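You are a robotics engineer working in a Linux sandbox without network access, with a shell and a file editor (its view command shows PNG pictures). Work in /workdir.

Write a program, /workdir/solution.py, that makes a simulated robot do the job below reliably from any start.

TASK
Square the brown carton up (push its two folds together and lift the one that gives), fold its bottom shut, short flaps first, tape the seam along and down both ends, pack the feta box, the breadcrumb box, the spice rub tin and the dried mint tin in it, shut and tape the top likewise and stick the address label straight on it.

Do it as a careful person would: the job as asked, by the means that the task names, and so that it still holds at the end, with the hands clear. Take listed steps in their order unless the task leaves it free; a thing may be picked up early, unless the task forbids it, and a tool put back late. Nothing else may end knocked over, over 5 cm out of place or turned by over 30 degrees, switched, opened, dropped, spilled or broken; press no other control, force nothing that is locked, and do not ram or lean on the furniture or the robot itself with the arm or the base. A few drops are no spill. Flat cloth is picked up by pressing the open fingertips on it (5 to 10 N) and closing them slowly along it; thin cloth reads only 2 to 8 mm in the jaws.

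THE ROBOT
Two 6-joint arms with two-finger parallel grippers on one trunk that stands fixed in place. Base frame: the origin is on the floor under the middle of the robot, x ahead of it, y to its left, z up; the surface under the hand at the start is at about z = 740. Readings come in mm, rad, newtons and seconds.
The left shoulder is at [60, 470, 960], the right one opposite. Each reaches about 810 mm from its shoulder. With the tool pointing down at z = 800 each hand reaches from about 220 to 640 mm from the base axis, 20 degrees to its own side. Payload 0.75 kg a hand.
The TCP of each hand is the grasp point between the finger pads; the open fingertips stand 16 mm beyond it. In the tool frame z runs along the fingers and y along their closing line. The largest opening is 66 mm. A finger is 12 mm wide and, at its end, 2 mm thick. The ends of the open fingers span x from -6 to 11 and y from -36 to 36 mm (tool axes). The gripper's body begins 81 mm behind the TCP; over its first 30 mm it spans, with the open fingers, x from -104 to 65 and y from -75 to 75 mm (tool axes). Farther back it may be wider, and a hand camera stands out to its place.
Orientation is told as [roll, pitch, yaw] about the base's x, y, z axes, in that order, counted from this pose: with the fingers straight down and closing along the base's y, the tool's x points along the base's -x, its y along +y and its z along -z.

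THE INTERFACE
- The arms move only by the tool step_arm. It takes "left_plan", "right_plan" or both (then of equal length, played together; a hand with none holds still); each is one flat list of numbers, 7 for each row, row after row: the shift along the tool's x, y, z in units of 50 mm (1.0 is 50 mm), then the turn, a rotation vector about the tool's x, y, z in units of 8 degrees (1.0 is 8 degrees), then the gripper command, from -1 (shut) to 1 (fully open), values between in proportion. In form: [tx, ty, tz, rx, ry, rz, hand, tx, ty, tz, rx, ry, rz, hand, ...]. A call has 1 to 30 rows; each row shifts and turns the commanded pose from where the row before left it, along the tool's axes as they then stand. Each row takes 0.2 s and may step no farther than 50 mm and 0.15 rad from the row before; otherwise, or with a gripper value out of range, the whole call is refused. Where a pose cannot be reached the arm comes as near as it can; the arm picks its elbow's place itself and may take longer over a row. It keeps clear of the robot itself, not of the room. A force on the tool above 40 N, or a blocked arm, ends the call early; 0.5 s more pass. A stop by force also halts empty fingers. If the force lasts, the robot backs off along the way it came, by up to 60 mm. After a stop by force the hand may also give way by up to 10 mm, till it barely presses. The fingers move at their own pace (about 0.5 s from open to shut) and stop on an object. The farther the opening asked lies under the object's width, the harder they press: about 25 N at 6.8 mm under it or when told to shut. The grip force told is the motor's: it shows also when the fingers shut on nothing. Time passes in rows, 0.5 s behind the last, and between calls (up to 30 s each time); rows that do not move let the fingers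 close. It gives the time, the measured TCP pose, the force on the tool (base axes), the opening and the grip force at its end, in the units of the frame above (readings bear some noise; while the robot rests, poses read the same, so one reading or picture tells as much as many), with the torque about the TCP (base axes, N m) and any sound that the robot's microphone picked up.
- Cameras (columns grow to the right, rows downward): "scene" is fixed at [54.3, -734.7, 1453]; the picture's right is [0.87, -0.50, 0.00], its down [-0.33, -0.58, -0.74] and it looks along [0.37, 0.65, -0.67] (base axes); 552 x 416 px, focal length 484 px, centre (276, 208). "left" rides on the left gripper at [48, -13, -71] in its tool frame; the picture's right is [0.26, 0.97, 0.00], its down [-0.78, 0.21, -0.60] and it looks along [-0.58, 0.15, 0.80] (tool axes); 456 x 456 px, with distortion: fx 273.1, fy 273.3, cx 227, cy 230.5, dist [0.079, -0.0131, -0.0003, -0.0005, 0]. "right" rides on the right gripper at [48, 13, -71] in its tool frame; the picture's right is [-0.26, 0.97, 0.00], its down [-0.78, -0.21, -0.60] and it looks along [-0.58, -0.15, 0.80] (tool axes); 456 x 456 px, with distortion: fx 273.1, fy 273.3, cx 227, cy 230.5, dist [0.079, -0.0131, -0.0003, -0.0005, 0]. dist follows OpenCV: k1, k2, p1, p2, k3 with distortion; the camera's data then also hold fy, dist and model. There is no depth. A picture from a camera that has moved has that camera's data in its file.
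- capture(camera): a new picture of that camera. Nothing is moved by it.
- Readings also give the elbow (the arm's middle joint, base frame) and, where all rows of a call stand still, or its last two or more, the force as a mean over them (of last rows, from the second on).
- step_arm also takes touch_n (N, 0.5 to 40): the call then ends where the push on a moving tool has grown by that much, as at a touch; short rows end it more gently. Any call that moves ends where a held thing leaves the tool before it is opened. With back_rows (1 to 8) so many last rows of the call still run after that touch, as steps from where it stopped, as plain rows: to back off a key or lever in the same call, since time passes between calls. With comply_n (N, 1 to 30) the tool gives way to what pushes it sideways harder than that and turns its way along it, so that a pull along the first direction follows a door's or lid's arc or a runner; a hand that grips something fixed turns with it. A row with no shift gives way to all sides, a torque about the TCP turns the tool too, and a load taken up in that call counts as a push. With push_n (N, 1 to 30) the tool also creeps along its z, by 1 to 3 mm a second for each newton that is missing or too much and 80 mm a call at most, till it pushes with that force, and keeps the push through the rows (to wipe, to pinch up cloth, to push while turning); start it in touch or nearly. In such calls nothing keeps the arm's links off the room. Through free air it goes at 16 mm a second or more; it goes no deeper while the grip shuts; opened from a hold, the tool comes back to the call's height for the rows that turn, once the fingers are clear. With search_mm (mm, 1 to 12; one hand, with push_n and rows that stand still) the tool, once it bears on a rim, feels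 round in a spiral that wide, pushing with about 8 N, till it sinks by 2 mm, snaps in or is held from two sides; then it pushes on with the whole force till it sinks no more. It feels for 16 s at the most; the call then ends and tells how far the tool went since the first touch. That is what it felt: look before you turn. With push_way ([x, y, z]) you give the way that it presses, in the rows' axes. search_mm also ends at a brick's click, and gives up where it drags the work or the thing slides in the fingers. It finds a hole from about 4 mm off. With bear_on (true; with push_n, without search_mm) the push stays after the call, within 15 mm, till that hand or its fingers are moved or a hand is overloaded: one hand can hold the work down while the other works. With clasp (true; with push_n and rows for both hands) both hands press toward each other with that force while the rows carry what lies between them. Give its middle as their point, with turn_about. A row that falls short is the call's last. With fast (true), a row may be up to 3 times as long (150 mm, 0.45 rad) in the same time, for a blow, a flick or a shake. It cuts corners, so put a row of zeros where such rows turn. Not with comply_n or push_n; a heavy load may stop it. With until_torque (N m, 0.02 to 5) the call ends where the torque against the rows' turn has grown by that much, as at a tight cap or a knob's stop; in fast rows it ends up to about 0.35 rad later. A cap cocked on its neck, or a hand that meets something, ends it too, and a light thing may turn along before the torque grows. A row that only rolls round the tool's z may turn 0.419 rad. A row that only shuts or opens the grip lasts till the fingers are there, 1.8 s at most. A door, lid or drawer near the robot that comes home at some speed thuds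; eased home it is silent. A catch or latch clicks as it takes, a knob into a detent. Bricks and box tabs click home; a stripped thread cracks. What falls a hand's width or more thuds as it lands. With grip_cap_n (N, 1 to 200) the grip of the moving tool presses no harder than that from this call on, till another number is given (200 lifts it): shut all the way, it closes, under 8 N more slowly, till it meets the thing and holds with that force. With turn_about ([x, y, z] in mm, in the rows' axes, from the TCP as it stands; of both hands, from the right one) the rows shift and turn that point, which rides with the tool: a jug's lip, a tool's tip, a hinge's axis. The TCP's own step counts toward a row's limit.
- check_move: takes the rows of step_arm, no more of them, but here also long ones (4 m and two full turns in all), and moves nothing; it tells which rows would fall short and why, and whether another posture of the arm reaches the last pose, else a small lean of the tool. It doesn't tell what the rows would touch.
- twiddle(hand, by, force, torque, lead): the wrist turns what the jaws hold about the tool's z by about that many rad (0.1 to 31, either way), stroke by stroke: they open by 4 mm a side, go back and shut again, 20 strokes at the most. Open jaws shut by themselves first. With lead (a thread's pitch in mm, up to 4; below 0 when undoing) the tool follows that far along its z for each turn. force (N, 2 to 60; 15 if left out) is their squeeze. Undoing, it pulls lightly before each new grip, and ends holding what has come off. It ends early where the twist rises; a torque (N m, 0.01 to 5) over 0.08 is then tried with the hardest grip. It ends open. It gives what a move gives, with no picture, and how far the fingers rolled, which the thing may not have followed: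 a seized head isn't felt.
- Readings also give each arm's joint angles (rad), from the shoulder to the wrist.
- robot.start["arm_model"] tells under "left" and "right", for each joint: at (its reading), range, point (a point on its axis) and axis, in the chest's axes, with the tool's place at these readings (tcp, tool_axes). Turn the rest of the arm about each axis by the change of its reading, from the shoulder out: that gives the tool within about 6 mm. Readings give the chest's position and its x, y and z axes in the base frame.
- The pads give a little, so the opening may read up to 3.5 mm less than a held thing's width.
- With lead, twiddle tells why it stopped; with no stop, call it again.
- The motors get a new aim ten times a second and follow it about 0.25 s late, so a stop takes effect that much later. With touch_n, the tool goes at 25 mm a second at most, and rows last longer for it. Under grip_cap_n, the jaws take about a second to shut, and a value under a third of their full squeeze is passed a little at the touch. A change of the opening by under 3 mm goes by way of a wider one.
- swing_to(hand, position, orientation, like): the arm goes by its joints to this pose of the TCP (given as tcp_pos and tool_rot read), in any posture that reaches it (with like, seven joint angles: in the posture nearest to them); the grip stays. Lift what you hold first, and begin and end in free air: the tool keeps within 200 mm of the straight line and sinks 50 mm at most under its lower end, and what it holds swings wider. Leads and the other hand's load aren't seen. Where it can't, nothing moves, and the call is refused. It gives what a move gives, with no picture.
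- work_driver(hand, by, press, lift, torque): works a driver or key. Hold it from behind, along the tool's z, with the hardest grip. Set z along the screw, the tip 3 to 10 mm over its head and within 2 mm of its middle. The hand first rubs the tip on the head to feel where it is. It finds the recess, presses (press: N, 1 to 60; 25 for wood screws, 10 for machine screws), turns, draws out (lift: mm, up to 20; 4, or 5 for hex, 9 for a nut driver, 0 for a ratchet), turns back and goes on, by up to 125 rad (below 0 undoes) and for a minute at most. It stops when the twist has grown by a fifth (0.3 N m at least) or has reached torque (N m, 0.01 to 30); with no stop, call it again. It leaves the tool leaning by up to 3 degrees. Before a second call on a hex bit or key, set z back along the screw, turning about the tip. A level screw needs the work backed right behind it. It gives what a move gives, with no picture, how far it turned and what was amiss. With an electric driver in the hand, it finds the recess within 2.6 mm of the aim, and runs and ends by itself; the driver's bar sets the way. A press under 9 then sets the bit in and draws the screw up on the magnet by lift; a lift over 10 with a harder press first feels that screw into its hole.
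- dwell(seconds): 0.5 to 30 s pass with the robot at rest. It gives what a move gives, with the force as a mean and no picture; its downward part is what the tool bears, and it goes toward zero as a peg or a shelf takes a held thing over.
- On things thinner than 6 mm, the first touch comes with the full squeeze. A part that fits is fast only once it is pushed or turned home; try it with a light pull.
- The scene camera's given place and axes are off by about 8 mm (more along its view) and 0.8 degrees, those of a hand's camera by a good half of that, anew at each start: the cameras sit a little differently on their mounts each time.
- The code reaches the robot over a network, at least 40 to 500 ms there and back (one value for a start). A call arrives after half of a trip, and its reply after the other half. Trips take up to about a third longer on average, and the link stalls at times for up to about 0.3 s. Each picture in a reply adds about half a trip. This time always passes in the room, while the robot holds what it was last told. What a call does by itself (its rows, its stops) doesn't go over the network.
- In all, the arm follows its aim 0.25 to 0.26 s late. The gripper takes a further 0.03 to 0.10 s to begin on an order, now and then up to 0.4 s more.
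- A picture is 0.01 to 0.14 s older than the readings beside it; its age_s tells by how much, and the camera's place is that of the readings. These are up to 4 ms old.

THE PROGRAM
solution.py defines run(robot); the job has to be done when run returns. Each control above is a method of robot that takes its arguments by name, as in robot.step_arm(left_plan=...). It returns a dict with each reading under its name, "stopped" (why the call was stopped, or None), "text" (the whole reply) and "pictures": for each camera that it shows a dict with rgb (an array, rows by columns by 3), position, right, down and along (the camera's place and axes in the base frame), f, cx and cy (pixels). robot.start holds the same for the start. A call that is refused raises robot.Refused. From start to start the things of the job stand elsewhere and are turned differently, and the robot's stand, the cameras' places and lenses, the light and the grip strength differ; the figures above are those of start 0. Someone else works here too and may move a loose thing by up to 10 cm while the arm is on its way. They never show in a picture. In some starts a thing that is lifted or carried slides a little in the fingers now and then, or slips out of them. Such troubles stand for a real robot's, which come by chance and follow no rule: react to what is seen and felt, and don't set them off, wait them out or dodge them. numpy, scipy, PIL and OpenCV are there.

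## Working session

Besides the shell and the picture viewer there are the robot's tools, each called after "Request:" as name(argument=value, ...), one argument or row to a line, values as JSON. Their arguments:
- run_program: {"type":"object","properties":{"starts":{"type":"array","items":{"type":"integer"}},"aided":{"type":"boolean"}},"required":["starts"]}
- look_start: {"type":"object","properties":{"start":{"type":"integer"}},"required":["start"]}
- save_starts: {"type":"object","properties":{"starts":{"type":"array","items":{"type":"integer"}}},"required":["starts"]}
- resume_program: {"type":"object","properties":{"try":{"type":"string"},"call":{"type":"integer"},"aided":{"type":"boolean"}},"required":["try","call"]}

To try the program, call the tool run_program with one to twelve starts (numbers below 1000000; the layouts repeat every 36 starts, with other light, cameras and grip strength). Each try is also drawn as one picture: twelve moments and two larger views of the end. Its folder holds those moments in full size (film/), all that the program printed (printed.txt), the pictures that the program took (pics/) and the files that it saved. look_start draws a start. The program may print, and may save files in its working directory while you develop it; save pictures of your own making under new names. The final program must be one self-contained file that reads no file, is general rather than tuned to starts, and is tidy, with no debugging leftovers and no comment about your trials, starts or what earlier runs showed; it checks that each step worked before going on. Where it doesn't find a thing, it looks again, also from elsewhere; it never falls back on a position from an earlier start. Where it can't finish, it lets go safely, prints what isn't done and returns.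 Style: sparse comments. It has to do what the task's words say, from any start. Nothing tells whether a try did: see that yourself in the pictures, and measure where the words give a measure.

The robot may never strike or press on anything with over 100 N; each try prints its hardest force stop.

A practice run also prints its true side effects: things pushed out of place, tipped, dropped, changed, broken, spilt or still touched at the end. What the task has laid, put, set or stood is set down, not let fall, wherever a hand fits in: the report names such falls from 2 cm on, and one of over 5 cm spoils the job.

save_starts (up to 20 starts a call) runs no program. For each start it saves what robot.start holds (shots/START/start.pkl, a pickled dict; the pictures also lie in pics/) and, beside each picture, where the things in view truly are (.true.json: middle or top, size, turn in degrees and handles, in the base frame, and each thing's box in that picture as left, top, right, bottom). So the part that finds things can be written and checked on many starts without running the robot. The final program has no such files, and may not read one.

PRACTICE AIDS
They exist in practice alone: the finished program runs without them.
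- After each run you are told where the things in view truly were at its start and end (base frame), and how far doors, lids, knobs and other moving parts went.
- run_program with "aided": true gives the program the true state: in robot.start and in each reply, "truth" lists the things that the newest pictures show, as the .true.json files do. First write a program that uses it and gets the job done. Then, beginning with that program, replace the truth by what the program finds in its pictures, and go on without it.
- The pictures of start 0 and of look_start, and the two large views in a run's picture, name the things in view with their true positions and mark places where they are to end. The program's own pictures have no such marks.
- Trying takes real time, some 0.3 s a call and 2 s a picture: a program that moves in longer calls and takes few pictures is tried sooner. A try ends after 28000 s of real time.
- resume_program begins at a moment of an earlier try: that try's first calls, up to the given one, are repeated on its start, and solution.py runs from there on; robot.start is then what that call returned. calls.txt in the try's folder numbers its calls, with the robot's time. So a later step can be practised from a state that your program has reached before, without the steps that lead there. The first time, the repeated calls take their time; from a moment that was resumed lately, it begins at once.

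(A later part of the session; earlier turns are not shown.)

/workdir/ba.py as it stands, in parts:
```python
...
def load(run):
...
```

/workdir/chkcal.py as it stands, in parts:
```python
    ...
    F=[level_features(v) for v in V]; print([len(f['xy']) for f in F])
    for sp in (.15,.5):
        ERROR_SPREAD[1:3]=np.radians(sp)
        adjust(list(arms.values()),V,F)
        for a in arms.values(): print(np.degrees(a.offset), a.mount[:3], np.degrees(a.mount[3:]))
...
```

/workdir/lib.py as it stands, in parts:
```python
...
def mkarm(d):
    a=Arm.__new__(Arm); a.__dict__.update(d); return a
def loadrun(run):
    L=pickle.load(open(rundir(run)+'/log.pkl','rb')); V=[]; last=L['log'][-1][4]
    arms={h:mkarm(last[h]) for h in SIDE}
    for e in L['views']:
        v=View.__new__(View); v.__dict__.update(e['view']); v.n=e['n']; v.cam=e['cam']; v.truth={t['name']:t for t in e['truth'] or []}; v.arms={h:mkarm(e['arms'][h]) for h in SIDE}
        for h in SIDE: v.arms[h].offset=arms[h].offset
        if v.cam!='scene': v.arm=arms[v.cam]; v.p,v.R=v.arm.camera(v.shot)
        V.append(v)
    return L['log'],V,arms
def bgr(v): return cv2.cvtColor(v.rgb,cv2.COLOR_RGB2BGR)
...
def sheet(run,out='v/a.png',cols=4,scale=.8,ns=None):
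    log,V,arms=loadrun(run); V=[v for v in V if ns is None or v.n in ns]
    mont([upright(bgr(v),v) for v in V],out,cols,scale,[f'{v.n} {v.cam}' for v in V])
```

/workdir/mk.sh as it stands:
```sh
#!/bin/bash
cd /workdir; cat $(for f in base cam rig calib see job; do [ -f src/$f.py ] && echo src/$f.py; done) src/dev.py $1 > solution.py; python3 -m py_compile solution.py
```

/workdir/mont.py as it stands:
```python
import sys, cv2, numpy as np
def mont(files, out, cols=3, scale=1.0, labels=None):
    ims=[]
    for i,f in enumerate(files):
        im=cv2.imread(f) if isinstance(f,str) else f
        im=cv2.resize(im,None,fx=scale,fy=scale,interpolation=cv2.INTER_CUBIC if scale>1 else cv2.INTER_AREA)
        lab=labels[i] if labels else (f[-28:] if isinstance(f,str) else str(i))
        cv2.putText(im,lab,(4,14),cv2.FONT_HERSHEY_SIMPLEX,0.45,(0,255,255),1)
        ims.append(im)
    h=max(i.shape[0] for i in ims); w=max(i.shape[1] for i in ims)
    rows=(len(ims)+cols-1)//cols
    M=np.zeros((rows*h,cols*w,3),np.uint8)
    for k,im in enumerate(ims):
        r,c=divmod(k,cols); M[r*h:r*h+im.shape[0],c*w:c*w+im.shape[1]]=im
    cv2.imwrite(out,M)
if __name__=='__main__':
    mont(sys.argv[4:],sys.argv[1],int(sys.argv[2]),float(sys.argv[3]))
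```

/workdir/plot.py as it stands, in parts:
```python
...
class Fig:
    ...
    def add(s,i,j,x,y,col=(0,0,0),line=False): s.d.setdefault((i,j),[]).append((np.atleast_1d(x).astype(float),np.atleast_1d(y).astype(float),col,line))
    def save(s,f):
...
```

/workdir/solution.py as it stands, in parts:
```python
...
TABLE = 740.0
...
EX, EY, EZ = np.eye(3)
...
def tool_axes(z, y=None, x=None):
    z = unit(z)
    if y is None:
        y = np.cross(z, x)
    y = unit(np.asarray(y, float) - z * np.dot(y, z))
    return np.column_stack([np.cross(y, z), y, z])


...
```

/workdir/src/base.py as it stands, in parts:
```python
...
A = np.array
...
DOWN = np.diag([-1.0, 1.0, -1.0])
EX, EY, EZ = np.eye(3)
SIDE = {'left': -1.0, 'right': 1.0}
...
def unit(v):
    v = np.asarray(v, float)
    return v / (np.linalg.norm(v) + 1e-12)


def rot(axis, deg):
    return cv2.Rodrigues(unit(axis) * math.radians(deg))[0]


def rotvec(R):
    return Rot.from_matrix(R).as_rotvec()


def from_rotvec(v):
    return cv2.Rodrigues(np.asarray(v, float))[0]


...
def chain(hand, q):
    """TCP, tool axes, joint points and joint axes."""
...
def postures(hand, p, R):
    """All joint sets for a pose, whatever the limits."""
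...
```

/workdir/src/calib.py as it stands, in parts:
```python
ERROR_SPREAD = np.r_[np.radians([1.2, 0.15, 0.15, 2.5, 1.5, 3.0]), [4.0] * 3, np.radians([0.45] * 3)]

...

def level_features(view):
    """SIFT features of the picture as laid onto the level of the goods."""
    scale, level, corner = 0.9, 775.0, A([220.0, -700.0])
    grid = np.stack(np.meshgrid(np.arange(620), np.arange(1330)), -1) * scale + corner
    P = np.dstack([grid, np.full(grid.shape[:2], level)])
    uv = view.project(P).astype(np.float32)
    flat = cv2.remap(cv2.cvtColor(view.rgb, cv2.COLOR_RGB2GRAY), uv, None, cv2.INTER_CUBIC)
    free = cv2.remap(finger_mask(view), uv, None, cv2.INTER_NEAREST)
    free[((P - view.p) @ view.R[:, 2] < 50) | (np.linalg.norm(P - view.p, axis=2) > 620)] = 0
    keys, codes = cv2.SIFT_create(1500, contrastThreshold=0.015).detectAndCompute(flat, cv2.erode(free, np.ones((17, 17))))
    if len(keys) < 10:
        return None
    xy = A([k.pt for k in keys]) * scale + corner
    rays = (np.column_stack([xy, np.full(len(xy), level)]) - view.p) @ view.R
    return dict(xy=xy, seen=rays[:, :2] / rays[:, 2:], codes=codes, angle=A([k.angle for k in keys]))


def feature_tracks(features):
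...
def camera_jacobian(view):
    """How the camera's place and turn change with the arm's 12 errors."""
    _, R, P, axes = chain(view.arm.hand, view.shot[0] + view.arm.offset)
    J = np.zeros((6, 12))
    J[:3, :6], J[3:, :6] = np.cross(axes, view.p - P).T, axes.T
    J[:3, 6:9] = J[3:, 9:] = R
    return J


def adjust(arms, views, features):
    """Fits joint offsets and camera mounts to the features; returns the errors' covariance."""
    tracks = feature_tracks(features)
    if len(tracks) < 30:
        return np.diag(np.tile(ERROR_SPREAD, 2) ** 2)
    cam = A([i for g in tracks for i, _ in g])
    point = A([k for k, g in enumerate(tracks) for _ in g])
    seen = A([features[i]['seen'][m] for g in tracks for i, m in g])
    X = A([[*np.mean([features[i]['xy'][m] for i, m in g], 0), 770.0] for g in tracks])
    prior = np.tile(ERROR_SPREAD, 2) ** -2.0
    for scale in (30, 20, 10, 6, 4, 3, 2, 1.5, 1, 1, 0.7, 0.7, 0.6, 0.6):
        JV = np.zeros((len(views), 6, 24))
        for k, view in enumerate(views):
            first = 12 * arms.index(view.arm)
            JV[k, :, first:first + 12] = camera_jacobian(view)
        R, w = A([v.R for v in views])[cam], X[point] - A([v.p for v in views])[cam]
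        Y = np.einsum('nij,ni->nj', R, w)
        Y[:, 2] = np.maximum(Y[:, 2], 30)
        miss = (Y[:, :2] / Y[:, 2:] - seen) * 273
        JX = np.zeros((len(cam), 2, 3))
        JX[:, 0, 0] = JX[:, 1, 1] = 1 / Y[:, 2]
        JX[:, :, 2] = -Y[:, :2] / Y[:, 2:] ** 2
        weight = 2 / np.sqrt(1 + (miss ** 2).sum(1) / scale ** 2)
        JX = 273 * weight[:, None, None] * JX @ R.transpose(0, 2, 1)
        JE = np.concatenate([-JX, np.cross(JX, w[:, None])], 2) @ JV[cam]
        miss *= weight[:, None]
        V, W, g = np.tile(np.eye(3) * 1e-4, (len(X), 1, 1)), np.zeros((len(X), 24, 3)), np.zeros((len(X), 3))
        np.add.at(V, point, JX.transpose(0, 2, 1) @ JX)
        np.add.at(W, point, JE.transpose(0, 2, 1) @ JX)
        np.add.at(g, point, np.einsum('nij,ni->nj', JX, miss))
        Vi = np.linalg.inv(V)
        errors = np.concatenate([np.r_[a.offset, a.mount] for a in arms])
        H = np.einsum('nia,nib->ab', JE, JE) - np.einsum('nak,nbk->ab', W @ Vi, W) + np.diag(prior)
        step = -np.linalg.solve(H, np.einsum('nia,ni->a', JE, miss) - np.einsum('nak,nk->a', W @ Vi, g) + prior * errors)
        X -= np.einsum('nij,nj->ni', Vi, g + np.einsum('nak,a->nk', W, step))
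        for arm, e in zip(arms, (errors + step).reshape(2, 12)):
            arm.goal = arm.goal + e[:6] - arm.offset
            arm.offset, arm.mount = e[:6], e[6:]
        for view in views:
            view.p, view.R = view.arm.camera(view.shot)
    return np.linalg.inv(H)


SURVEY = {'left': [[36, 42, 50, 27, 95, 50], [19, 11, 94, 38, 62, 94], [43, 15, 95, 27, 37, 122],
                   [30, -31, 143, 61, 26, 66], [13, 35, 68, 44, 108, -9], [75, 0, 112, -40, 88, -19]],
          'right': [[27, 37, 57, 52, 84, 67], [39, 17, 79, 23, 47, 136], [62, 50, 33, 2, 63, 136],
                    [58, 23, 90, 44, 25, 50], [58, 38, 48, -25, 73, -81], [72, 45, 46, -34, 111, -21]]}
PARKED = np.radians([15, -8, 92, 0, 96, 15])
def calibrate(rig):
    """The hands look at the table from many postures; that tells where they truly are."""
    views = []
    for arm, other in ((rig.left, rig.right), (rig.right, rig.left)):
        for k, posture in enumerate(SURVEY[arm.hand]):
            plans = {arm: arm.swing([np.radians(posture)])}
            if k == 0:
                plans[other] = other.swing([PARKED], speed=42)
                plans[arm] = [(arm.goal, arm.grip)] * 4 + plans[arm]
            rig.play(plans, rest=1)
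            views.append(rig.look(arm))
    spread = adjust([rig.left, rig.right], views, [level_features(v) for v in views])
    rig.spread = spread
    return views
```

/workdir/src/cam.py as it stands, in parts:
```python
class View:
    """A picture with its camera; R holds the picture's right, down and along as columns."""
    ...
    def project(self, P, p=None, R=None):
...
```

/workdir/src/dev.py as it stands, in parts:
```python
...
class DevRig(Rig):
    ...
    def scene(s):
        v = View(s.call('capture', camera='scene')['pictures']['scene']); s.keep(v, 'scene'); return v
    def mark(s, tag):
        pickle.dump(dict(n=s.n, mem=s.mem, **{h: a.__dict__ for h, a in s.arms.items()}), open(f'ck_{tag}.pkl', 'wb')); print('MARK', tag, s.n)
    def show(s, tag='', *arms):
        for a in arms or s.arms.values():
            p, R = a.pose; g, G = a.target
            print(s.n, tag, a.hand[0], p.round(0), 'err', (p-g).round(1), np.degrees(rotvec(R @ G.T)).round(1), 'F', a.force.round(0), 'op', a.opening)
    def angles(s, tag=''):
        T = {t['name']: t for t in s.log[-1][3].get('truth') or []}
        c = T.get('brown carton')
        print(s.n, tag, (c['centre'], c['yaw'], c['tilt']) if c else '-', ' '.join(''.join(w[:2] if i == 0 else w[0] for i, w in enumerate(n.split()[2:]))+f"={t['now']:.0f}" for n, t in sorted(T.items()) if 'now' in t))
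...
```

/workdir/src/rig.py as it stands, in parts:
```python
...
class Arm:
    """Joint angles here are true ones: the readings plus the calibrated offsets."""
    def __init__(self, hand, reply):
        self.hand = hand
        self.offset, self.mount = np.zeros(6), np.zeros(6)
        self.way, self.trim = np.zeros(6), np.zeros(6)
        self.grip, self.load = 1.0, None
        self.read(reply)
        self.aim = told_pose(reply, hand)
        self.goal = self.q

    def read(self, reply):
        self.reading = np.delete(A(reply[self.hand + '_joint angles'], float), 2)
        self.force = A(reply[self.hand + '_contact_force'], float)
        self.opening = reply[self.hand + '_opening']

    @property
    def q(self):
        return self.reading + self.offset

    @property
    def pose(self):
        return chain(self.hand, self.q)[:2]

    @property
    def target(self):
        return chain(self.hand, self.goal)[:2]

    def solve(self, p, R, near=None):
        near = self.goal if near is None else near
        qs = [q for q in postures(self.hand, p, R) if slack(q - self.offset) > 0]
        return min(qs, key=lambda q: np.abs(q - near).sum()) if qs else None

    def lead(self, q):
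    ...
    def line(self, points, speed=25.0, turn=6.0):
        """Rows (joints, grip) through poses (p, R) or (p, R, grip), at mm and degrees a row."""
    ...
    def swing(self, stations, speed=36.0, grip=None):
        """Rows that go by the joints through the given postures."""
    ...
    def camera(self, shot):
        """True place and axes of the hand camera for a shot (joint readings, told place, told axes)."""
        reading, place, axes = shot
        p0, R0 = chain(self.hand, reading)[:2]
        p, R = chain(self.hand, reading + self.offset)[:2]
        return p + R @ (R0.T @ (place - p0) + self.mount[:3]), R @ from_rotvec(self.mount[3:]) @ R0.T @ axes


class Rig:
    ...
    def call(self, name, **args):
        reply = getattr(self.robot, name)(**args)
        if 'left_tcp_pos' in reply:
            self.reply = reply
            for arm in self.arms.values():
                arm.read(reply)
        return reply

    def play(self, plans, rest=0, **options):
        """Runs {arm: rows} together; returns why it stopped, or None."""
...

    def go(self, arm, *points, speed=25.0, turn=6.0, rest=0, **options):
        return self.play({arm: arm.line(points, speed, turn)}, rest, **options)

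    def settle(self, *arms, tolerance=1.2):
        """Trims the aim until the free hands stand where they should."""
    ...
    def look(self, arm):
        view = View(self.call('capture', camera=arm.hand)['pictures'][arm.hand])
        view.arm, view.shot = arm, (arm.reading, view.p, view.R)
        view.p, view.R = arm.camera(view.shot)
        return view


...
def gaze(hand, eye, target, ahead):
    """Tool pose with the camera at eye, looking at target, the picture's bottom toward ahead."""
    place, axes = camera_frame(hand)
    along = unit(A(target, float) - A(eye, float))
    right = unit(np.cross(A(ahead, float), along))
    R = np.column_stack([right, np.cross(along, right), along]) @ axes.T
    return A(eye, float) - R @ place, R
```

```bash
cd /workdir; cat > chk004.py <<'E'
exec(open('lib.py').read())
from plot import Fig
f=Fig(3,3,420,260)
def tri(V,F,tr,k=3):
    out=[]
    for g in tr:
        if len(g)<k: continue
        D=A([unit(V[i].R@np.r_[F[i]['seen'][m],1]) for i,m in g]); C=A([V[i].p for i,m in g])
        M=np.eye(3)-D[:,:,None]*D[:,None]
        if np.linalg.eigvalsh(M.mean(0))[0]<.02: continue
        X=np.linalg.solve(M.sum(0),np.einsum('nij,nj->i',M,C))
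        if np.linalg.norm(np.einsum('nij,nj->ni',M,X-C),axis=1).max()<1.5: out.append(X)
    return A(out)
for k,run in enumerate(('004_start9','004_start16','005')):
    if k<2:
        log=pickle.load(open(f'runs/{run}/log.pkl','rb')); arms={h:Arm(h,log[0][2]) for h in SIDE}; V=[]
        for name,kw,o in log:
            if 'left_tcp_pos' in o:
                for a in arms.values(): a.read(o)
            if name=='capture':
                h=kw['camera']; v=View(o['pictures'][h]); v.arm=arms[h]; v.cam=h; v.shot=(arms[h].reading,v.p,v.R); V.append(v)
        V=V[::3]; F=[level_features(v) for v in V]; adjust(list(arms.values()),V,F)
        T={t['name']:t for _,_,o in log for t in o.get('truth',[])}
        print(log[0][2]['chest position'],log[-1][2]['chest position'],log[-1][2]['chest axes'])
    else:
        log,V,arms=loadrun(run); V=V[:12]; F=[level_features(v) for v in V]; T={n:t for v in V for n,t in v.truth.items()}
    for a in arms.values(): print(np.degrees(a.offset), a.mount[:3], np.degrees(a.mount[3:]))
    X=tri(V,F,feature_tracks(F)); lo=X[(X[:,2]<758)&(X[:,2]>730)]
    f.add(k,0,lo[:,0],lo[:,2]); f.add(k,1,lo[:,1],lo[:,2]); f.add(k,2,lo[:,1],lo[:,0])
    for n in ('feta box','breadcrumb box','spice rub tin','dried mint tin','address label'):
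        t=T[n]; l=(X-t['centre'])@rot(EZ,t['yaw']); l=l[(abs(l[:,:2])<A(t['size'][:2])/2-3).all(1)]
        print('   ',n,t['centre'],round(np.median(l[:,2])-t['size'][2]/2,1),len(l))
f.save('v/a.png')
E
python3 chk004.py
```

```text
[0.1, 0.0, 960.0] [0.1, 0.0, 960.0] [[1.0, 0.0, 0.0], [0.0, 1.0, 0.0], [0.0, 0.0, 1.0]]
[-0.94 -0.02 -0.03  2.03  0.3  -3.81] [-0.89 -2.65  3.69] [-0.02 -0.06  0.12]
[ 0.59  0.02  0.02 -0.93 -1.58 -2.07] [ 0.28 -3.48  0.84] [-0.49  0.14 -0.04]
    feta box [325.0, 101.0, 766.0] 0.2 59
    breadcrumb box [345.0, 7.0, 768.0] 0.2 72
    spice rub tin [433.0, 124.0, 767.0] 0.5 32
    dried mint tin [453.0, 30.0, 769.0] 0.3 29
    address label [587.0, 13.0, 815.0] 0.8 12
[0.0, -0.1, 959.9] [0.0, -0.1, 959.9] [[1.0, 0.0001, 0.0], [-0.0001, 1.0, 0.0], [0.0, 0.0, 1.0]]
[-0.06  0.39 -0.38  0.36 -0.91 -5.21] [-4.19  5.97  0.41] [ 0.11 -0.42  0.27]
[-1.39  0.35 -0.25  3.42  0.05 -1.93] [-2.9   3.44  2.05] [ 0.34  0.45 -0.16]
    feta box [308.0, 27.0, 766.0] -1.0 92
    breadcrumb box [403.0, 30.0, 768.0] -1.5 83
    spice rub tin [304.0, 136.0, 767.0] -0.4 21
    dried mint tin [400.0, 139.0, 769.0] -1.0 26
    address label [573.0, 103.0, 815.0] -1.5 28
[ 0.98  0.05 -0.74 -2.56  2.15 -1.31] [-1.78  0.49 -1.31] [0.07 0.02 0.22]
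[ 1.35 -0.11 -0.08 -3.18  0.5   3.15] [ 0.41 -2.67  4.07] [-0.06 -0.09  0.29]
    feta box [328.0, 136.0, 766.0] 3.9 75
    breadcrumb box [422.0, 120.0, 768.0] 4.3 99
    spice rub tin [346.0, 244.0, 767.0] 4.7 30
    dried mint tin [440.0, 229.0, 769.0] 4.9 29
    address label [597.0, 118.0, 815.0] 5.8 117
```

View /workdir/v/a.png

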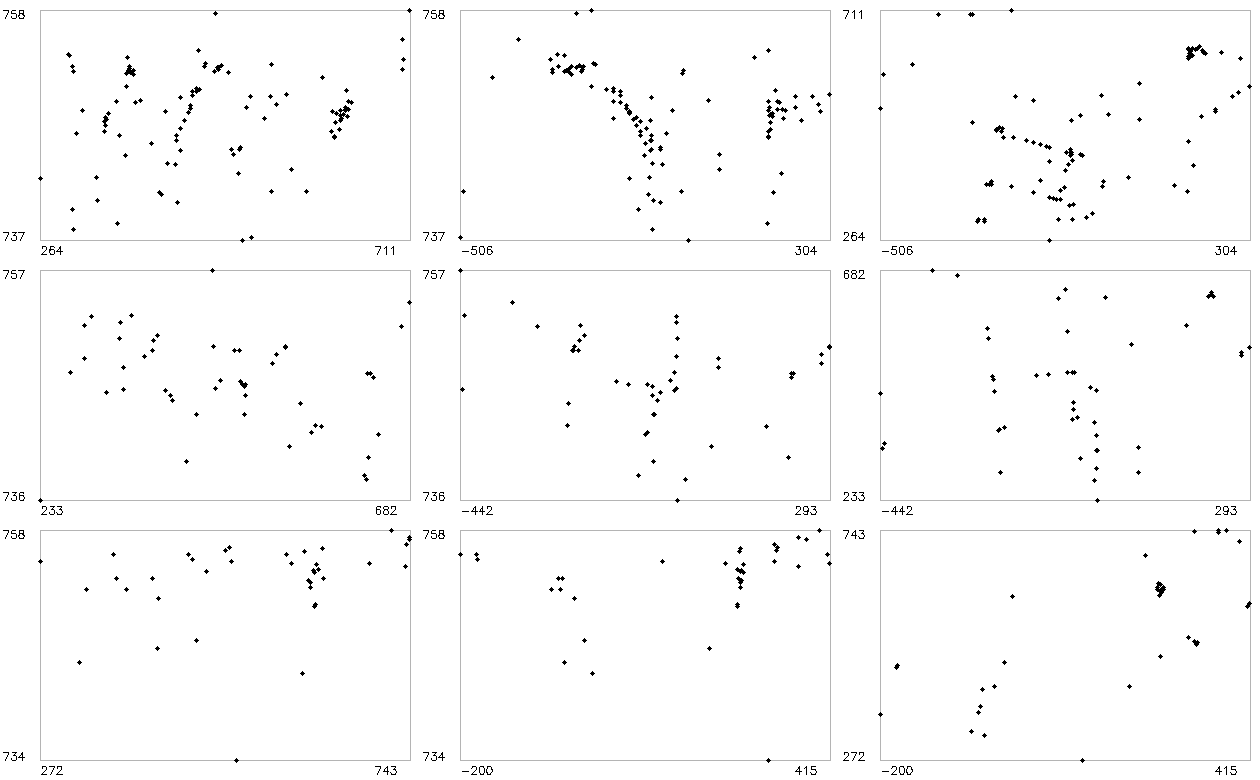

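```bash
cd /workdir; cat > calib3.py <<'E'
exec(open('lib.py').read())
def get(run):
    if run.startswith('004'):
        log=pickle.load(open(f'runs/{run}/log.pkl','rb')); arms={h:Arm(h,log[0][2]) for h in SIDE}; V=[]
        for name,kw,o in log:
            if 'left_tcp_pos' in o:
                for a in arms.values(): a.read(o)
            if name=='capture':
                h=kw['camera']; v=View(o['pictures'][h]); v.arm=arms[h]; v.cam=h; v.shot=(arms[h].reading,v.p,v.R); V.append(v)
        V=V[::3]; T={t['name']:t for _,_,o in log for t in o.get('truth',[])}
    else:
        log,V,arms=loadrun(run); V=V[:12]; T={n:t for v in V for n,t in v.truth.items()}
        for a in arms.values(): a.offset=np.zeros(6); a.mount=np.zeros(6)
        for v in V: v.p,v.R=v.arm.camera(v.shot)
    F=[level_features(v) for v in V]; return V,F,T,feature_tracks(F)
def grav(h,q):
    p,R,P,ax=chain(h,q); ms=[((P[1]+P[2])/2,.8,1),((P[2]+P[3])/2,.9,2),(P[3]+R[:,2]*80,.9,5)]
    return A([sum(np.cross(c-P[j],[0,0,-9.81*m])@ax[j] for c,m,k in ms if k>=j)/1000 for j in range(6)])
N=30
def campose(v,x):
    x=x[:N] if v.cam=='left' else x[N:]; q,pl,ax=v.shot; h=v.cam
    p0,R0=chain(h,q)[:2]; p,R,P,axs=chain(h,q+np.radians(x[:6]+x[12:18]*v.g))
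    p=p+x[18]*unit(P[2]-P[1])+x[19]*unit(P[3]-P[2])+x[20]*axs[1]+x[21:24]
    G=from_rotvec(np.radians([x[24],x[25],0])); p=P[0]+G@(p-P[0]); R=G@R
    return p+R@(R0.T@(pl-p0)+x[6:9]), R@from_rotvec(np.radians(x[9:12]))@R0.T@ax, 1+x[26]/100
def ba(V,F,tracks,sp):
    cam=A([i for g in tracks for i,_ in g]); point=A([k for k,g in enumerate(tracks) for _ in g]); seen=A([F[i]['seen'][m] for g in tracks for i,m in g])
    X=A([[*np.mean([F[i]['xy'][m] for i,m in g],0),770.] for g in tracks]); prior=np.tile(sp,2)**-2.; x=np.zeros(2*N)
    for it,scale in enumerate((30,20,10,6,4,3,2,1.5,1,1,.7,.7,.6,.6,.6,.6,.6,.6)):
        C=[campose(v,x) for v in V]
        if it in (0,6):
            JV=np.zeros((len(V),7,2*N))
            for k,v in enumerate(V):
                for j in range(N):
                    jj=j+N*(v.cam=='right'); e=np.zeros(2*N); e[jj]=1e-3; c=campose(v,x+e); JV[k,:,jj]=np.r_[c[0]-C[k][0],rotvec(c[1]@C[k][1].T),c[2]-C[k][2]]/1e-3
        R=A([c[1] for c in C])[cam]; w=X[point]-A([c[0] for c in C])[cam]; Y=np.einsum('nij,ni->nj',R,w); Y[:,2]=np.maximum(Y[:,2],30)
        miss=(Y[:,:2]/Y[:,2:]*A([c[2] for c in C])[cam][:,None]-seen)*273; e=np.linalg.norm(miss,axis=1)
        JX=np.zeros((len(cam),2,3)); JX[:,0,0]=JX[:,1,1]=1/Y[:,2]; JX[:,:,2]=-Y[:,:2]/Y[:,2:]**2; wt=2/np.sqrt(1+e**2/scale**2)
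        JX=273*wt[:,None,None]*JX@R.transpose(0,2,1); JE=np.concatenate([-JX,np.cross(JX,w[:,None]),273*(wt[:,None]*seen)[:,:,None]],2)@JV[cam]; miss*=wt[:,None]
        Vv,W,g=np.tile(np.eye(3)*1e-4,(len(X),1,1)),np.zeros((len(X),2*N,3)),np.zeros((len(X),3))
        np.add.at(Vv,point,JX.transpose(0,2,1)@JX); np.add.at(W,point,JE.transpose(0,2,1)@JX); np.add.at(g,point,np.einsum('nij,ni->nj',JX,miss)); Vi=np.linalg.inv(Vv)
        H=np.einsum('nia,nib->ab',JE,JE)-np.einsum('nak,nbk->ab',W@Vi,W)+np.diag(prior)
        st=-np.linalg.solve(H,np.einsum('nia,ni->a',JE,miss)-np.einsum('nak,nk->a',W@Vi,g)+prior*x); X-=np.einsum('nij,nj->ni',Vi,g+np.einsum('nak,a->nk',W,st)); x=x+st
    return x,X,np.log1p(e**2/.36).sum(),np.median(e)
if __name__=='__main__':
  for run in sys.argv[1:]:
    V,F,T,tr=get(run); print(run)
    for v in V: v.g=grav(v.cam,v.shot[0])
    for use in ('','c','l','b','t','f','cbtlf'):
        sp=np.r_[1.2,.5,.5,2.5,1.5,3,4,4,4,.45,.45,.45,np.full(18,1e-4)]
        if 'c' in use: sp[12:18]=[1e-4,.1,.2,1,1,1e-4]
        if 'l' in use: sp[18:21]=2
        if 'b' in use: sp[21:24]=3
        if 't' in use: sp[24:26]=.5
        if 'f' in use: sp[26]=1
        x,X,c,m=ba(V,F,tr,sp); hs=[]
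        for n in ('feta box','breadcrumb box','spice rub tin','dried mint tin','address label'):
            t=T[n]; l=(X-t['centre'])@rot(EZ,t['yaw']); l=l[(abs(l[:,:2])<A(t['size'][:2])/2-3).all(1)]; hs.append(np.median(l[:,2])-t['size'][2]/2)
        print(f'{use:6s} cost {c:.0f} med {m:.3f}',A(hs).round(1),x[12:N][sp[12:]>1e-3].round(2),x[N+12:][sp[12:]>1e-3].round(2))
E
python3 calib3.py 005 004_start16 004_start9
```

```text
005
       cost 875 med 0.201 [3.8 4.2 4.7 5.1 5.7] [] []
c      cost 818 med 0.186 [3.1 3.5 4.2 4.4 4.9] [-0.01 -0.18 -0.08  0.16] [-0.03 -0.08 -0.11  0.11]
l      cost 782 med 0.180 [2.6 2.8 3.3 3.5 4. ] [1.02 1.04 0.2 ] [0.95 1.25 0.56]
b      cost 786 med 0.181 [3.6 3.8 4.3 4.6 4.8] [ 0.15 -1.64  0.65] [-0.15  1.64 -0.65]
t      cost 861 med 0.197 [3.2 3.3 4.  4.1 4.1] [-0.12  0.19] [0.19 0.05]
f      cost 873 med 0.199 [3.6 4.1 4.6 5.  5.5] [0.35] [0.36]
cbtlf  cost 691 med 0.153 [2.1 2.4 2.5 2.8 3.5] [ 0.01 -0.06  0.01  0.3   0.6   0.8  -0.48  0.3  -1.9   0.16  0.08  0.28  0.64] [ 0.01 -0.13 -0.05  0.17  0.22  0.88 -1.08 -0.3   1.9  -0.16 -0.16 -0.29  0.31]
004_start16
       cost 2212 med 0.236 [-1.2 -1.7 -0.9 -1.1 -1.6] [] []
c      cost 2136 med 0.223 [-1.4 -1.8 -0.9 -1.1 -1.5] [-0.01  0.    0.14  0.15] [ 0.02 -0.07 -0.09  0.05]
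l      cost 2130 med 0.217 [-0.9 -1.2 -0.4 -0.5 -0.7] [-0.32  0.31 -0.97] [-2.41 -2.05 -0.34]
b      cost 2141 med 0.225 [-1.  -1.3 -0.9 -0.9 -0.7] [-0.54  1.43 -1.69] [ 0.54 -1.42  1.68]
t      cost 2149 med 0.225 [-0.9 -1.2 -0.5 -0.7 -1.1] [0.09 0.21] [ 0.14 -0.2 ]
f      cost 2197 med 0.232 [-1.2 -1.7 -0.7 -0.9 -1.4] [0.76] [-0.38]
cbtlf  cost 2076 med 0.205 [ 0.2 -0.2  0.4  0.2 -0.2] [-0.01  0.01 -0.   -0.05 -1.04 -1.13 -1.25  1.35  0.25 -0.41 -0.12  0.31 -0.1 ] [ 0.01 -0.03  0.1   0.25 -0.92 -0.47  0.16 -1.36 -0.24  0.41  0.26 -0.21 -0.03]
004_start9
       cost 2419 med 0.200 [ 0.1  0.   0.4 -0.2  0.5] [] []
c      cost 2403 med 0.201 [0.4 0.4 0.7 0.5 0.9] [-0.01  0.04 -0.03 -0.08] [ 0.02 -0.03 -0.   -0.02]
l      cost 2407 med 0.199 [ 0.1 -0.   0.3 -0.1  0.3] [-0.3   0.17 -0.07] [-1.38 -0.25 -0.3 ]
b      cost 2406 med 0.199 [0.3 0.4 0.7 0.4 1.1] [ 0.5   1.08 -0.88] [-0.53 -1.07  0.91]
t      cost 2415 med 0.199 [-0.4 -0.6 -0.4 -1.1 -0.4] [0.1  0.21] [-0.04  0.01]
f      cost 2410 med 0.201 [ 0.3  0.1  0.6 -0.   0.6] [0.5] [-0.13]
cbtlf  cost 2311 med 0.195 [-0.8 -1.  -1.2 -1.6 -1.6] [-0.02  0.04 -0.17 -0.21 -0.11 -0.51 -0.21 -1.29  0.85 -0.32  0.14  0.49  0.05] [ 0.02  0.02  0.16  0.13 -0.25  1.21 -0.35  1.19 -0.83  0.32  0.17  0.07  0.46]
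```

```bash
cd /workdir; python3 - <<'E'
import re
s=open('src/rig.py').read()
s=s.replace("self.offset, self.mount = np.zeros(6), np.zeros(6)","self.offset, self.mount, self.stand = np.zeros(6), np.zeros(6), np.zeros(3)")
s=s.replace("""    @property
    def pose(self):
        return chain(self.hand, self.q)[:2]
""","""    def place(self, q):
        p, R = chain(self.hand, q)[:2]
        return p + self.stand, R

    @property
    def pose(self):
        return self.place(self.q)
""")
s=s.replace("return chain(self.hand, self.goal)[:2]","return self.place(self.goal)")
s=s.replace("postures(self.hand, p, R) if","postures(self.hand, p - self.stand, R) if")
s=s.replace("p, R = chain(self.hand, reading + self.offset)[:2]\n        return p + R","p, R = self.place(reading + self.offset)\n        return p + R")
s=s.replace("""    def go(self, arm""","""    def swing_to(self, arm, q):
        \"\"\"A move through free air that also fixes where the robot's aim lies.\"\"\"
        arm.way, arm.trim, arm.goal = np.sign(q - arm.goal), np.zeros(6), q
        told = q - arm.offset + arm.lead(q)
        arm.aim = p, R = chain(arm.hand, told)[:2]
        self.call('swing_to', hand=arm.hand, position=p.tolist(), like=np.insert(told, 2, 0).tolist(),
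                  orientation=Rot.from_matrix(R @ DOWN).as_euler('xyz').tolist())

    def go(self, arm""")
open('src/rig.py','w').write(s)
s=open('src/calib.py').read()
s=s.replace("ERROR_SPREAD = np.r_[np.radians([1.2, 0.15, 0.15, 2.5, 1.5, 3.0]), [4.0] * 3, np.radians([0.45] * 3)]",
"ERROR_SPREAD = np.r_[np.radians([1.2, 0.4, 0.5, 2.5, 1.5, 3.0]), [4.0] * 3, np.radians([0.45] * 3), [1.0, 1.0, 2.0]]")
s=s.replace("arm's 12 errors","arm's 15 errors").replace("np.zeros((6, 12))","np.zeros((6, 15))").replace("np.cross(axes, view.p - P).T","np.cross(axes, view.p - view.arm.stand - P).T").replace("J[:3, 6:9] = J[3:, 9:] = R","J[:3, 6:9] = J[3:, 9:12] = R\n    J[:3, 12:] = np.eye(3)")
s=s.replace("6, 24))","6, 30))").replace("first = 12 *","first = 15 *").replace("first + 12","first + 15").replace("len(X), 24, 3","len(X), 30, 3").replace("np.r_[a.offset, a.mount]","np.r_[a.offset, a.mount, a.stand]").replace("reshape(2, 12)","reshape(2, 15)").replace("arm.offset, arm.mount = e[:6], e[6:]","arm.offset, arm.mount, arm.stand = e[:6], e[6:12], e[12:]")
s=s.replace("""    return dict(xy=xy, seen""","""    at = np.clip(view.project(np.column_stack([xy, np.full(len(xy), level)])).astype(int), 0, view.w - 1)
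    height = np.full(len(xy), np.nan)
    for name, mask in colours(view).items():
        if name in TOPS:
            height[cv2.blur(mask.astype(np.float32), (15, 15))[at[:, 1], at[:, 0]] > 0.35] = TOPS[name]
    return dict(xy=xy, height=height, seen""")
s=s.replace("""    prior = np.tile(ERROR_SPREAD, 2) ** -2.0
""","""    height = A([np.median([features[i]['height'][m] for i, m in g]) for g in tracks])
    prior = np.tile(ERROR_SPREAD, 2) ** -2.0
""")
s=s.replace("""        Vi = np.linalg.inv(V)
""","""        if scale < 3:
            above = np.nan_to_num(X[:, 2] - height, nan=1e3)
            firm = 1.5 / (1 + (above / (3 * scale)) ** 2) ** 2
            V[:, 2, 2] += firm
            g[:, 2] += firm * above
        Vi = np.linalg.inv(V)
""")
s=s.replace("""def level_features""","""TOPS = {'blue': 784.0, 'yellow': 788.0, 'red': 786.0, 'green': 790.0, 'white': 815.0}


def colours(view):
    hue, sat, val = cv2.split(cv2.cvtColor(cv2.blur(view.rgb, (2, 2)), cv2.COLOR_RGB2HSV).astype(int))
    lit = val > 50
    return {'white': (sat < 45) & (val > 170),
            'blue': lit & (hue > 98) & (hue < 125) & (sat > 80),
            'yellow': lit & (hue >= 20) & (hue < 32) & (sat > 150),
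            'red': lit & ((hue < 6) | (hue > 172)) & (sat > 110),
            'green': lit & (hue > 45) & (hue < 85) & (sat > 70)}


def level_features""")
s=s[:s.index("    views = []\n    for arm, other")]+'''    views = []
    rig.swing_to(rig.right, PARKED)
    rig.swing_to(rig.left, np.radians(SURVEY['left'][0]))
    for arm in (rig.left, rig.right):
        for k, posture in enumerate(SURVEY[arm.hand]):
            plans = {arm: arm.swing([np.radians(posture)], speed=42)}
            if k == 0 and arm is rig.right:
                plans[rig.left] = rig.left.swing([PARKED], speed=42)
                plans[arm] = [(arm.goal, arm.grip)] * 4 + plans[arm]
            rig.play(plans, rest=1)
            views.append(rig.look(arm))
    spread = adjust([rig.left, rig.right], views, [level_features(v) for v in views])
    rig.spread = spread
    return views
'''
open('src/calib.py','w').write(s)
s=open('lib.py').read().replace("a.__dict__.update(d); return a","a.stand=np.zeros(3); a.__dict__.update(d); return a").replace("v.arms[h].offset=arms[h].offset","v.arms[h].offset=arms[h].offset; v.arms[h].stand=arms[h].stand")
open('lib.py','w').write(s)
s=open('chkcal.py').read().replace("(.15,.5)","(.5,)").replace("        ERROR_SPREAD[1:3]=np.radians(sp)\n","").replace("np.degrees(a.mount[3:]))","np.degrees(a.mount[3:]),a.stand)").replace("a.mount=np.zeros(6)","a.mount=np.zeros(6); a.stand=np.zeros(3)")
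open('chkcal.py','w').write(s)
E
python3 chkcal.py 005
python3 - <<'E'
exec(open('lib.py').read())
log,V,arms=loadrun('005')
ims=[]
for v in (V[0],V[12]):
    a=v.arm; p,R=a.place(v.shot[0]+a.offset)
    for y in (33,-33):
        xs=np.arange(-60,60,.33); zs=np.arange(-90,30,.33); X,Z=np.meshgrid(xs,zs); P=np.stack([X,np.full(X.shape,y),Z],-1)@R.T+p
        im=cv2.remap(bgr(v),v.project(P).astype(np.float32),None,1); im=(255*(im/255.)**.5).astype(np.uint8)
        for t in range(0,120,10): cv2.line(im,(int(t/.33),0),(int(t/.33),400),(0,255,0) if t==60 else (120,120,120)); cv2.line(im,(0,int(t/.33)),(400,int(t/.33)),(0,255,0) if t==90 else (120,120,120))
        ims.append(im)
mont(ims,'v/a.png',4,1)
E
```

```text
[844, 1063, 676, 1140, 955, 1034, 1154, 1258, 1109, 1291, 1334, 1241]
[ 0.73  0.4  -0.82 -2.59  2.16 -1.54] [-1.47  1.03 -1.53] [ 0.14 -0.01  0.18] [ 0.02 -1.9  -2.81]
[ 1.21 -0.04 -0.06 -3.19  0.52  3.33] [-0.08 -2.72  3.66] [-0.04 -0.02  0.1 ] [-0.02  1.9  -4.28]
   ('left',) {'feta': (-0.4, 43), 'brea': (-0.2, 60), 'addr': (0.3, 36), 'spic': (-0.2, 15), 'drie': (0.1, 8)}
   ('right',) {'feta': (-0.4, 47), 'brea': (-0.5, 62), 'addr': (0.5, 39), 'drie': (0.1, 16), 'spic': (0.3, 20)}
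   ('left', 'right') {'feta': (-0.4, 76), 'spic': (0.3, 41), 'brea': (-0.4, 99), 'addr': (0.3, 125), 'drie': (0.3, 28)}
1006 [243 301 169 261 302 239 279 412 147 285 408 253] [  0   0 523 196  86  83  36  29  20  15  10   4   4]
```

View /workdir/v/a.png

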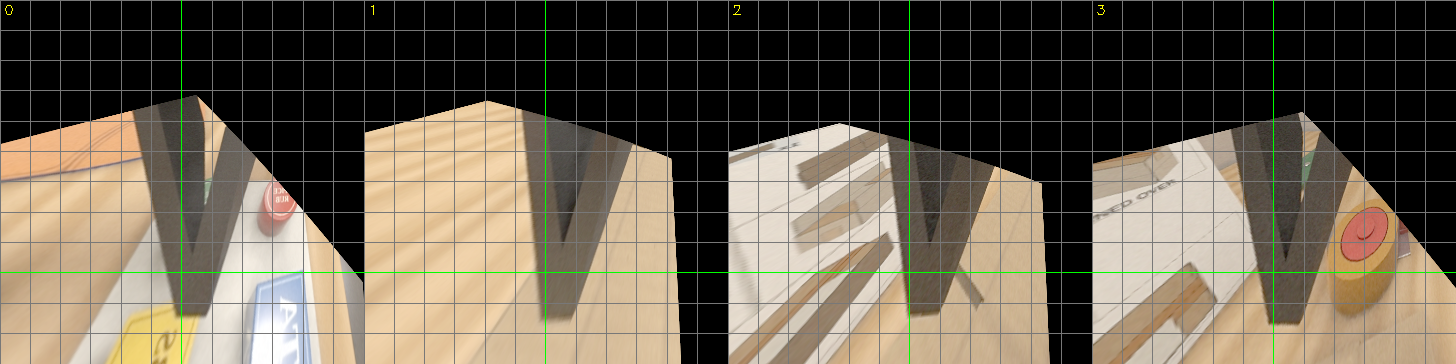

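```bash
cd /workdir
cat > exp4.py <<'E'
TIP=A([-1.5,0,15.5])
def at(tip,R,off=TIP): return A(tip,float)-R@off,R
def experiment(rig):
    calibrate(rig); L,Rr=rig.left,rig.right
    for a in (L,Rr): print(np.degrees(a.offset), a.mount[:3], a.stand)
    for eye,tg,ah in (([380,-520,1020],[430,-520,770],EX),([520,-470,930],[540,-490,770],EX),([480,-380,900],[530,-480,770],[.3,-1,0]),([520,-620,900],[530,-480,770],[0,1,0]),([330,-540,950],[350,-540,770],EX)):
        rig.play({Rr:Rr.swing([Rr.solve(*gaze('right',eye,tg,ah),PARKED)])},rest=1); rig.show('',Rr); rig.look(Rr)
    rig.play({Rr:Rr.swing([Rr.solve(A([400,-400,1000.]),DOWN,PARKED)])},rest=1); rig.scene()
    rig.mem['T']=dict(rig.truth); rig.mark('cal')
    t=rig.truth['brown carton']; u=rot(EZ,t['yaw'])@EX; c=A([*t['centre'][:2],TABLE])
    def lean(a,d): 
        z=-EZ*math.cos(math.radians(a))+d*math.sin(math.radians(a)); return tool_axes(z,x=-d)
    RL,RR=lean(25,u),lean(20,-u)
    pl=c-115*u+EZ*6; pr=c+275*u+EZ*5
    rig.play({L:L.swing([L.solve(*at(pl-12*u+EZ*90,RL),PARKED)]),Rr:Rr.swing([Rr.solve(*at(pr+12*u+EZ*90,RR),PARKED)])})
    rig.play({L:L.line([at(pl-12*u+EZ*6,RL)],15),Rr:Rr.line([at(pr+12*u+EZ*6,RR)],15)}); rig.settle(L,Rr); rig.show('down')
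    rig.play({L:L.line([at(pl-12*u,RL),at(pl,RL)],6),Rr:Rr.line([at(pr+12*u,RR),at(pr,RR)],6)}); rig.show('at'); rig.scene(); rig.angles(); rig.look(Rr); rig.look(L)
    rig.mark('folds')
    H=c+115*u+EZ*3
    def arc(a,r): a=math.radians(a); return at(H+r*(u*math.cos(a)+EZ*math.sin(a)),RR)
    rig.go(Rr,arc(1,154),speed=3); rig.show('squeeze'); rig.scene(); rig.angles()
    a0=1
    for a in (10,25,45,60):
        rig.go(Rr,*[arc(x,154) for x in np.linspace(a0,a,6)[1:]],speed=10); a0=a; rig.show(a); rig.scene(); rig.angles(a)
    rig.mark('60')
    rig.go(Rr,*[arc(x,154) for x in np.linspace(60,15,8)[1:]],speed=20); p,R=Rr.target; rig.go(Rr,(p+u*15,R),(p+u*15+EZ*150,R)); rig.scene(); rig.angles('free')
    rig.call('dwell',seconds=10); rig.scene(); rig.angles('later')
E
./mk.sh exp4.py
```

```text
(no output)
```

Request:
run_program(
  starts=[1],
  aided=true,
)

```text
start 1: the program ran to its end; ended at 103 s after 60 calls; force stops 1, the hardest at 47 N; side effects: none; picture: runs/006_start1/film.png
truly, at the start (base frame, mm): brown carton middle [403.0, -144.0, 742.0], turned -74.0 degrees; feta box middle [328.0, 136.0, 766.0], turned 81.0 degrees; brown carton inside top [360.0, -156.0, 823.0], turned -74.0 degrees; breadcrumb box middle [422.0, 120.0, 768.0], turned 81.0 degrees; spice rub tin middle [346.0, 244.0, 767.0], turned -9.0 degrees; dried mint tin middle [440.0, 229.0, 769.0], turned -9.0 degrees; address label middle [597.0, 118.0, 815.0], turned -73.0 degrees; goods board middle [383.0, 175.0, 744.0], turned -9.0 degrees; brown carton left bottom flap middle [309.0, -134.0, 748.0], turned to 0.0 degrees (shut 90.0, open 0.0); brown carton left wall middle [393.0, -110.0, 748.0], turned to 2.0 degrees (shut 90.0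, open 0.0); brown carton front bottom flap middle [315.0, -169.0, 742.0], turned to 0.0 degrees (shut 90.0, open 0.0); brown carton left top flap middle [477.0, -86.0, 748.0], turned to 0.0 degrees (shut 90.0, open 0.0); brown carton front top flap middle [491.0, -118.0, 742.0], turned to 0.0 degrees (shut 90.0, open 0.0); brown carton back bottom flap middle [360.0, -323.0, 751.0], turned to 0.0 degrees (shut 90.0, open 0.0); brown carton back wall middle [447.0, -297.0, 751.0], turned to 178.0 degrees (shut 90.0, open 0.0); label feeder middle [622.0, 126.0, 777.0], turned -73.0 degrees
truly, at the end (base frame, mm): brown carton middle [402.0, -141.0, 742.0], turned -74.0 degrees; feta box middle [328.0, 136.0, 766.0], turned 81.0 degrees; brown carton inside top [359.0, -154.0, 823.0], turned -74.0 degrees; breadcrumb box middle [422.0, 120.0, 768.0], turned 81.0 degrees; spice rub tin middle [346.0, 244.0, 767.0], turned -9.0 degrees; dried mint tin middle [440.0, 229.0, 769.0], turned -9.0 degrees; address label middle [597.0, 118.0, 815.0], turned -73.0 degrees; brown carton left wall middle [392.0, -108.0, 748.0], turned to 2.0 degrees (shut 90.0, open 0.0); brown carton left top flap middle [476.0, -83.0, 748.0], turned to 0.0 degrees (shut 90.0, open 0.0); brown carton left bottom flap middle [308.0, -133.0, 748.0], turned to 0.0 degrees (shut 90.0, open 0.0); brown carton front top flap middle [489.0, -116.0, 742.0], turned to 0.0 degrees (shut 90.0, open 0.0); brown carton front bottom flap middle [314.0, -167.0, 742.0], turned to 0.0 degrees (shut 90.0, open 0.0); goods board middle [383.0, 175.0, 744.0], turned -9.0 degrees; red tape gun middle [414.0, -546.0, 769.0], turned 8.0 degrees; brown carton right wall middle [457.0, -329.0, 745.0], turned to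 2.0 degrees (shut 90.0, open 0.0); brown carton back wall middle [447.0, -295.0, 751.0], turned to 178.0 degrees (shut 90.0, open 0.0)
truly, parts that move: brown carton left bottom flap turns from 90 (shut) to 0 (open) degrees: 0 at the start, 0 to 0 on the way, 0 at the end; brown carton left wall turns from 90 (shut) to 0 (open) degrees: 2 at the start, 2 to 2 on the way, 2 at the end; brown carton front bottom flap turns from 90 (shut) to 0 (open) degrees: 0 at the start, 0 to 0 on the way, 0 at the end; brown carton left top flap turns from 90 (shut) to 0 (open) degrees: 0 at the start, 0 to 0 on the way, 0 at the end; brown carton front top flap turns from 90 (shut) to 0 (open) degrees: 0 at the start, 0 to 0 on the way, 0 at the end; brown carton back bottom flap turns from 90 (shut) to 0 (open) degrees: 0 at the start, 0 to 0 on the way, 0 at the end; brown carton back wall turns from 90 (shut) to 0 (open) degrees: 178 at the start, 178 to 178 on the way, 178 at the end; brown carton back top flap turns from 90 (shut) to 0 (open) degrees: 0 at the start, 0 to 0 on the way, 0 at the end
0. ] F [-15.  -0.  -0.] op 65.9
31  r [ 506. -428.  834.] err [1.2 0.1 1.2] [-0.1 -0.1  0.4] F [ 9. -0. -2.] op 65.9
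33  r [ 524. -559.  838.] err [-0.8 -0.7 -1. ] [0.2 0.2 0.1] F [-9.  4.  0.] op 65.9
35  r [ 338. -541.  865.] err [ 1.  -0.7  1.2] [-0.2 -0.3  0.2] F [ 8. -2. -3.] op 65.9
MARK cal 38
41 STOP stopped in row 1 (right hand): the force on the tool passed its limit at 47 N (the readings are from after the stop); the commanded pose is now the measured one
41 down l [364. -16. 765.] err [0. 0. 0.] [0. 0. 0.] F [-0. -1.  0.] op 65.9
41 down r [ 495. -419.  789.] err [0. 0. 0.] [0. 0. 0.] F [2. 1. 0.] op 65.9
42 at l [374. -29. 773.] err [ 4.6 -2.7 13.3] [-1.1 -0.8  0.2] F [-6.  9.  2.] op 65.9
42 at r [ 485. -423.  756.] err [ 4.  -8.2 -3.2] [-0.6 -1.3  0.5] F [ 9. -3.  3.] op 65.9
43  ([403.0, -144.0, 742.0], -74.0, 0) baw=178 frbf=0 frtf=0 lebf=0 letf=0 lew=2 ribf=-0 riw=2
MARK folds 45
46 squeeze l [374. -29. 772.] err [ 4.8 -3.  12.8] [-1.1 -0.8  0.2] F [-4.  7.  1.] op 65.9
46 squeeze r [ 483. -419.  756.] err [  4.  -10.2  -3.7] [-0.7 -1.4  0.7] F [ 9. -6.  1.] op 65.9
47  ([403.0, -144.0, 742.0], -74.0, 0) baw=178 frbf=0 frtf=0 lebf=0 letf=0 lew=2 ritf=-0 riw=2
48 10 l [373. -30. 773.] err [ 4.  -4.  13.3] [-1.1 -0.8  0.1] F [-4.  6.  1.] op 65.9
48 10 r [ 478. -411.  775.] err [-0.3 -4.3 -8.9] [-0.5 -0.1  0.8] F [ 8. -1. -5.] op 65.9
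49 10 ([402.0, -141.0, 742.0], -74.0, 0) babf=0 baw=178 frtf=0 lebf=0 letf=0 lew=2 ritf=-0 riw=2
50 25 l [373. -30. 773.] err [ 4.  -4.  13.3] [-1.1 -0.8  0.1] F [-4.  6.  1.] op 65.9
50 25 r [ 476. -398.  815.] err [ 0.5 -3.2 -7. ] [-0.3 -0.6  0.9] F [ 8. -1. -4.] op 65.9
51 25 ([402.0, -141.0, 742.0], -74.0, 0) baw=178 frbf=0 frtf=0 lebf=0 letf=0 lew=2 ritf=-0 riw=2
52 45 l [373. -30. 772.] err [ 4.2 -4.2 12.8] [-1.1 -0.8  0.1] F [-3.  5.  2.] op 65.9
52 45 r [ 468. -368.  862.] err [ 1.1 -2.2 -4.3] [-0.4 -0.5  0.5] F [-1. -0. -5.] op 65.9
53 45 ([402.0, -141.0, 742.0], -74.0, 0) batf=0 baw=178 frbf=0 frtf=0 lebf=0 letf=0 lew=2 ritf=-0 riw=2
54 60 l [373. -30. 772.] err [ 4.2 -4.2 12.8] [-1.1 -0.8  0.1] F [-2.  3.  2.] op 65.9
54 60 r [ 460. -337.  887.] err [ 1.8 -2.4 -3.3] [-0.5 -0.8  0.8] F [-2. -0. -6.] op 65.9
55 60 ([402.0, -141.0, 742.0], -74.0, 0) batf=0 baw=178 frbf=0 frtf=0 lebf=0 letf=0 lew=2 ritf=-0 riw=2
MARK 60 55
58 free ([402.0, -141.0, 742.0], -74.0, 0) baw=178 frbf=0 frtf=0 lebf=0 letf=0 lew=2 riw=2
60 later ([402.0, -141.0, 742.0], -74.0, 0) baw=178 frbf=0 frtf=0 lebf=0 letf=0 lew=2 riw=2
```

```bash
cd /workdir; python3 - <<'E'
exec(open('lib.py').read())
sheet('006',ns=(28,30,32,34,36,43,44,45),cols=4,scale=.9)
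log,V,arms=loadrun('006')
for n,name,kw,o,a in log:
    if o.get('stopped'): print(o['stopped'])
print([t for v in V for n,t in v.truth.items() if 'gun' in n][0])
E
```

```text
stopped in row 1 (right hand): the force on the tool passed its limit at 47 N (the readings are from after the stop); the commanded pose is now the measured one
{'name': 'red tape gun', 'centre': [419.0, -513.0, 769.0], 'size': [307.0, 125.0, 58.0], 'yaw': 14.0, 'tilt': 0, 'foot_top_z': [740.0, 798.0], 'handles': [[333.0, -553.0, 769.0]]}
```

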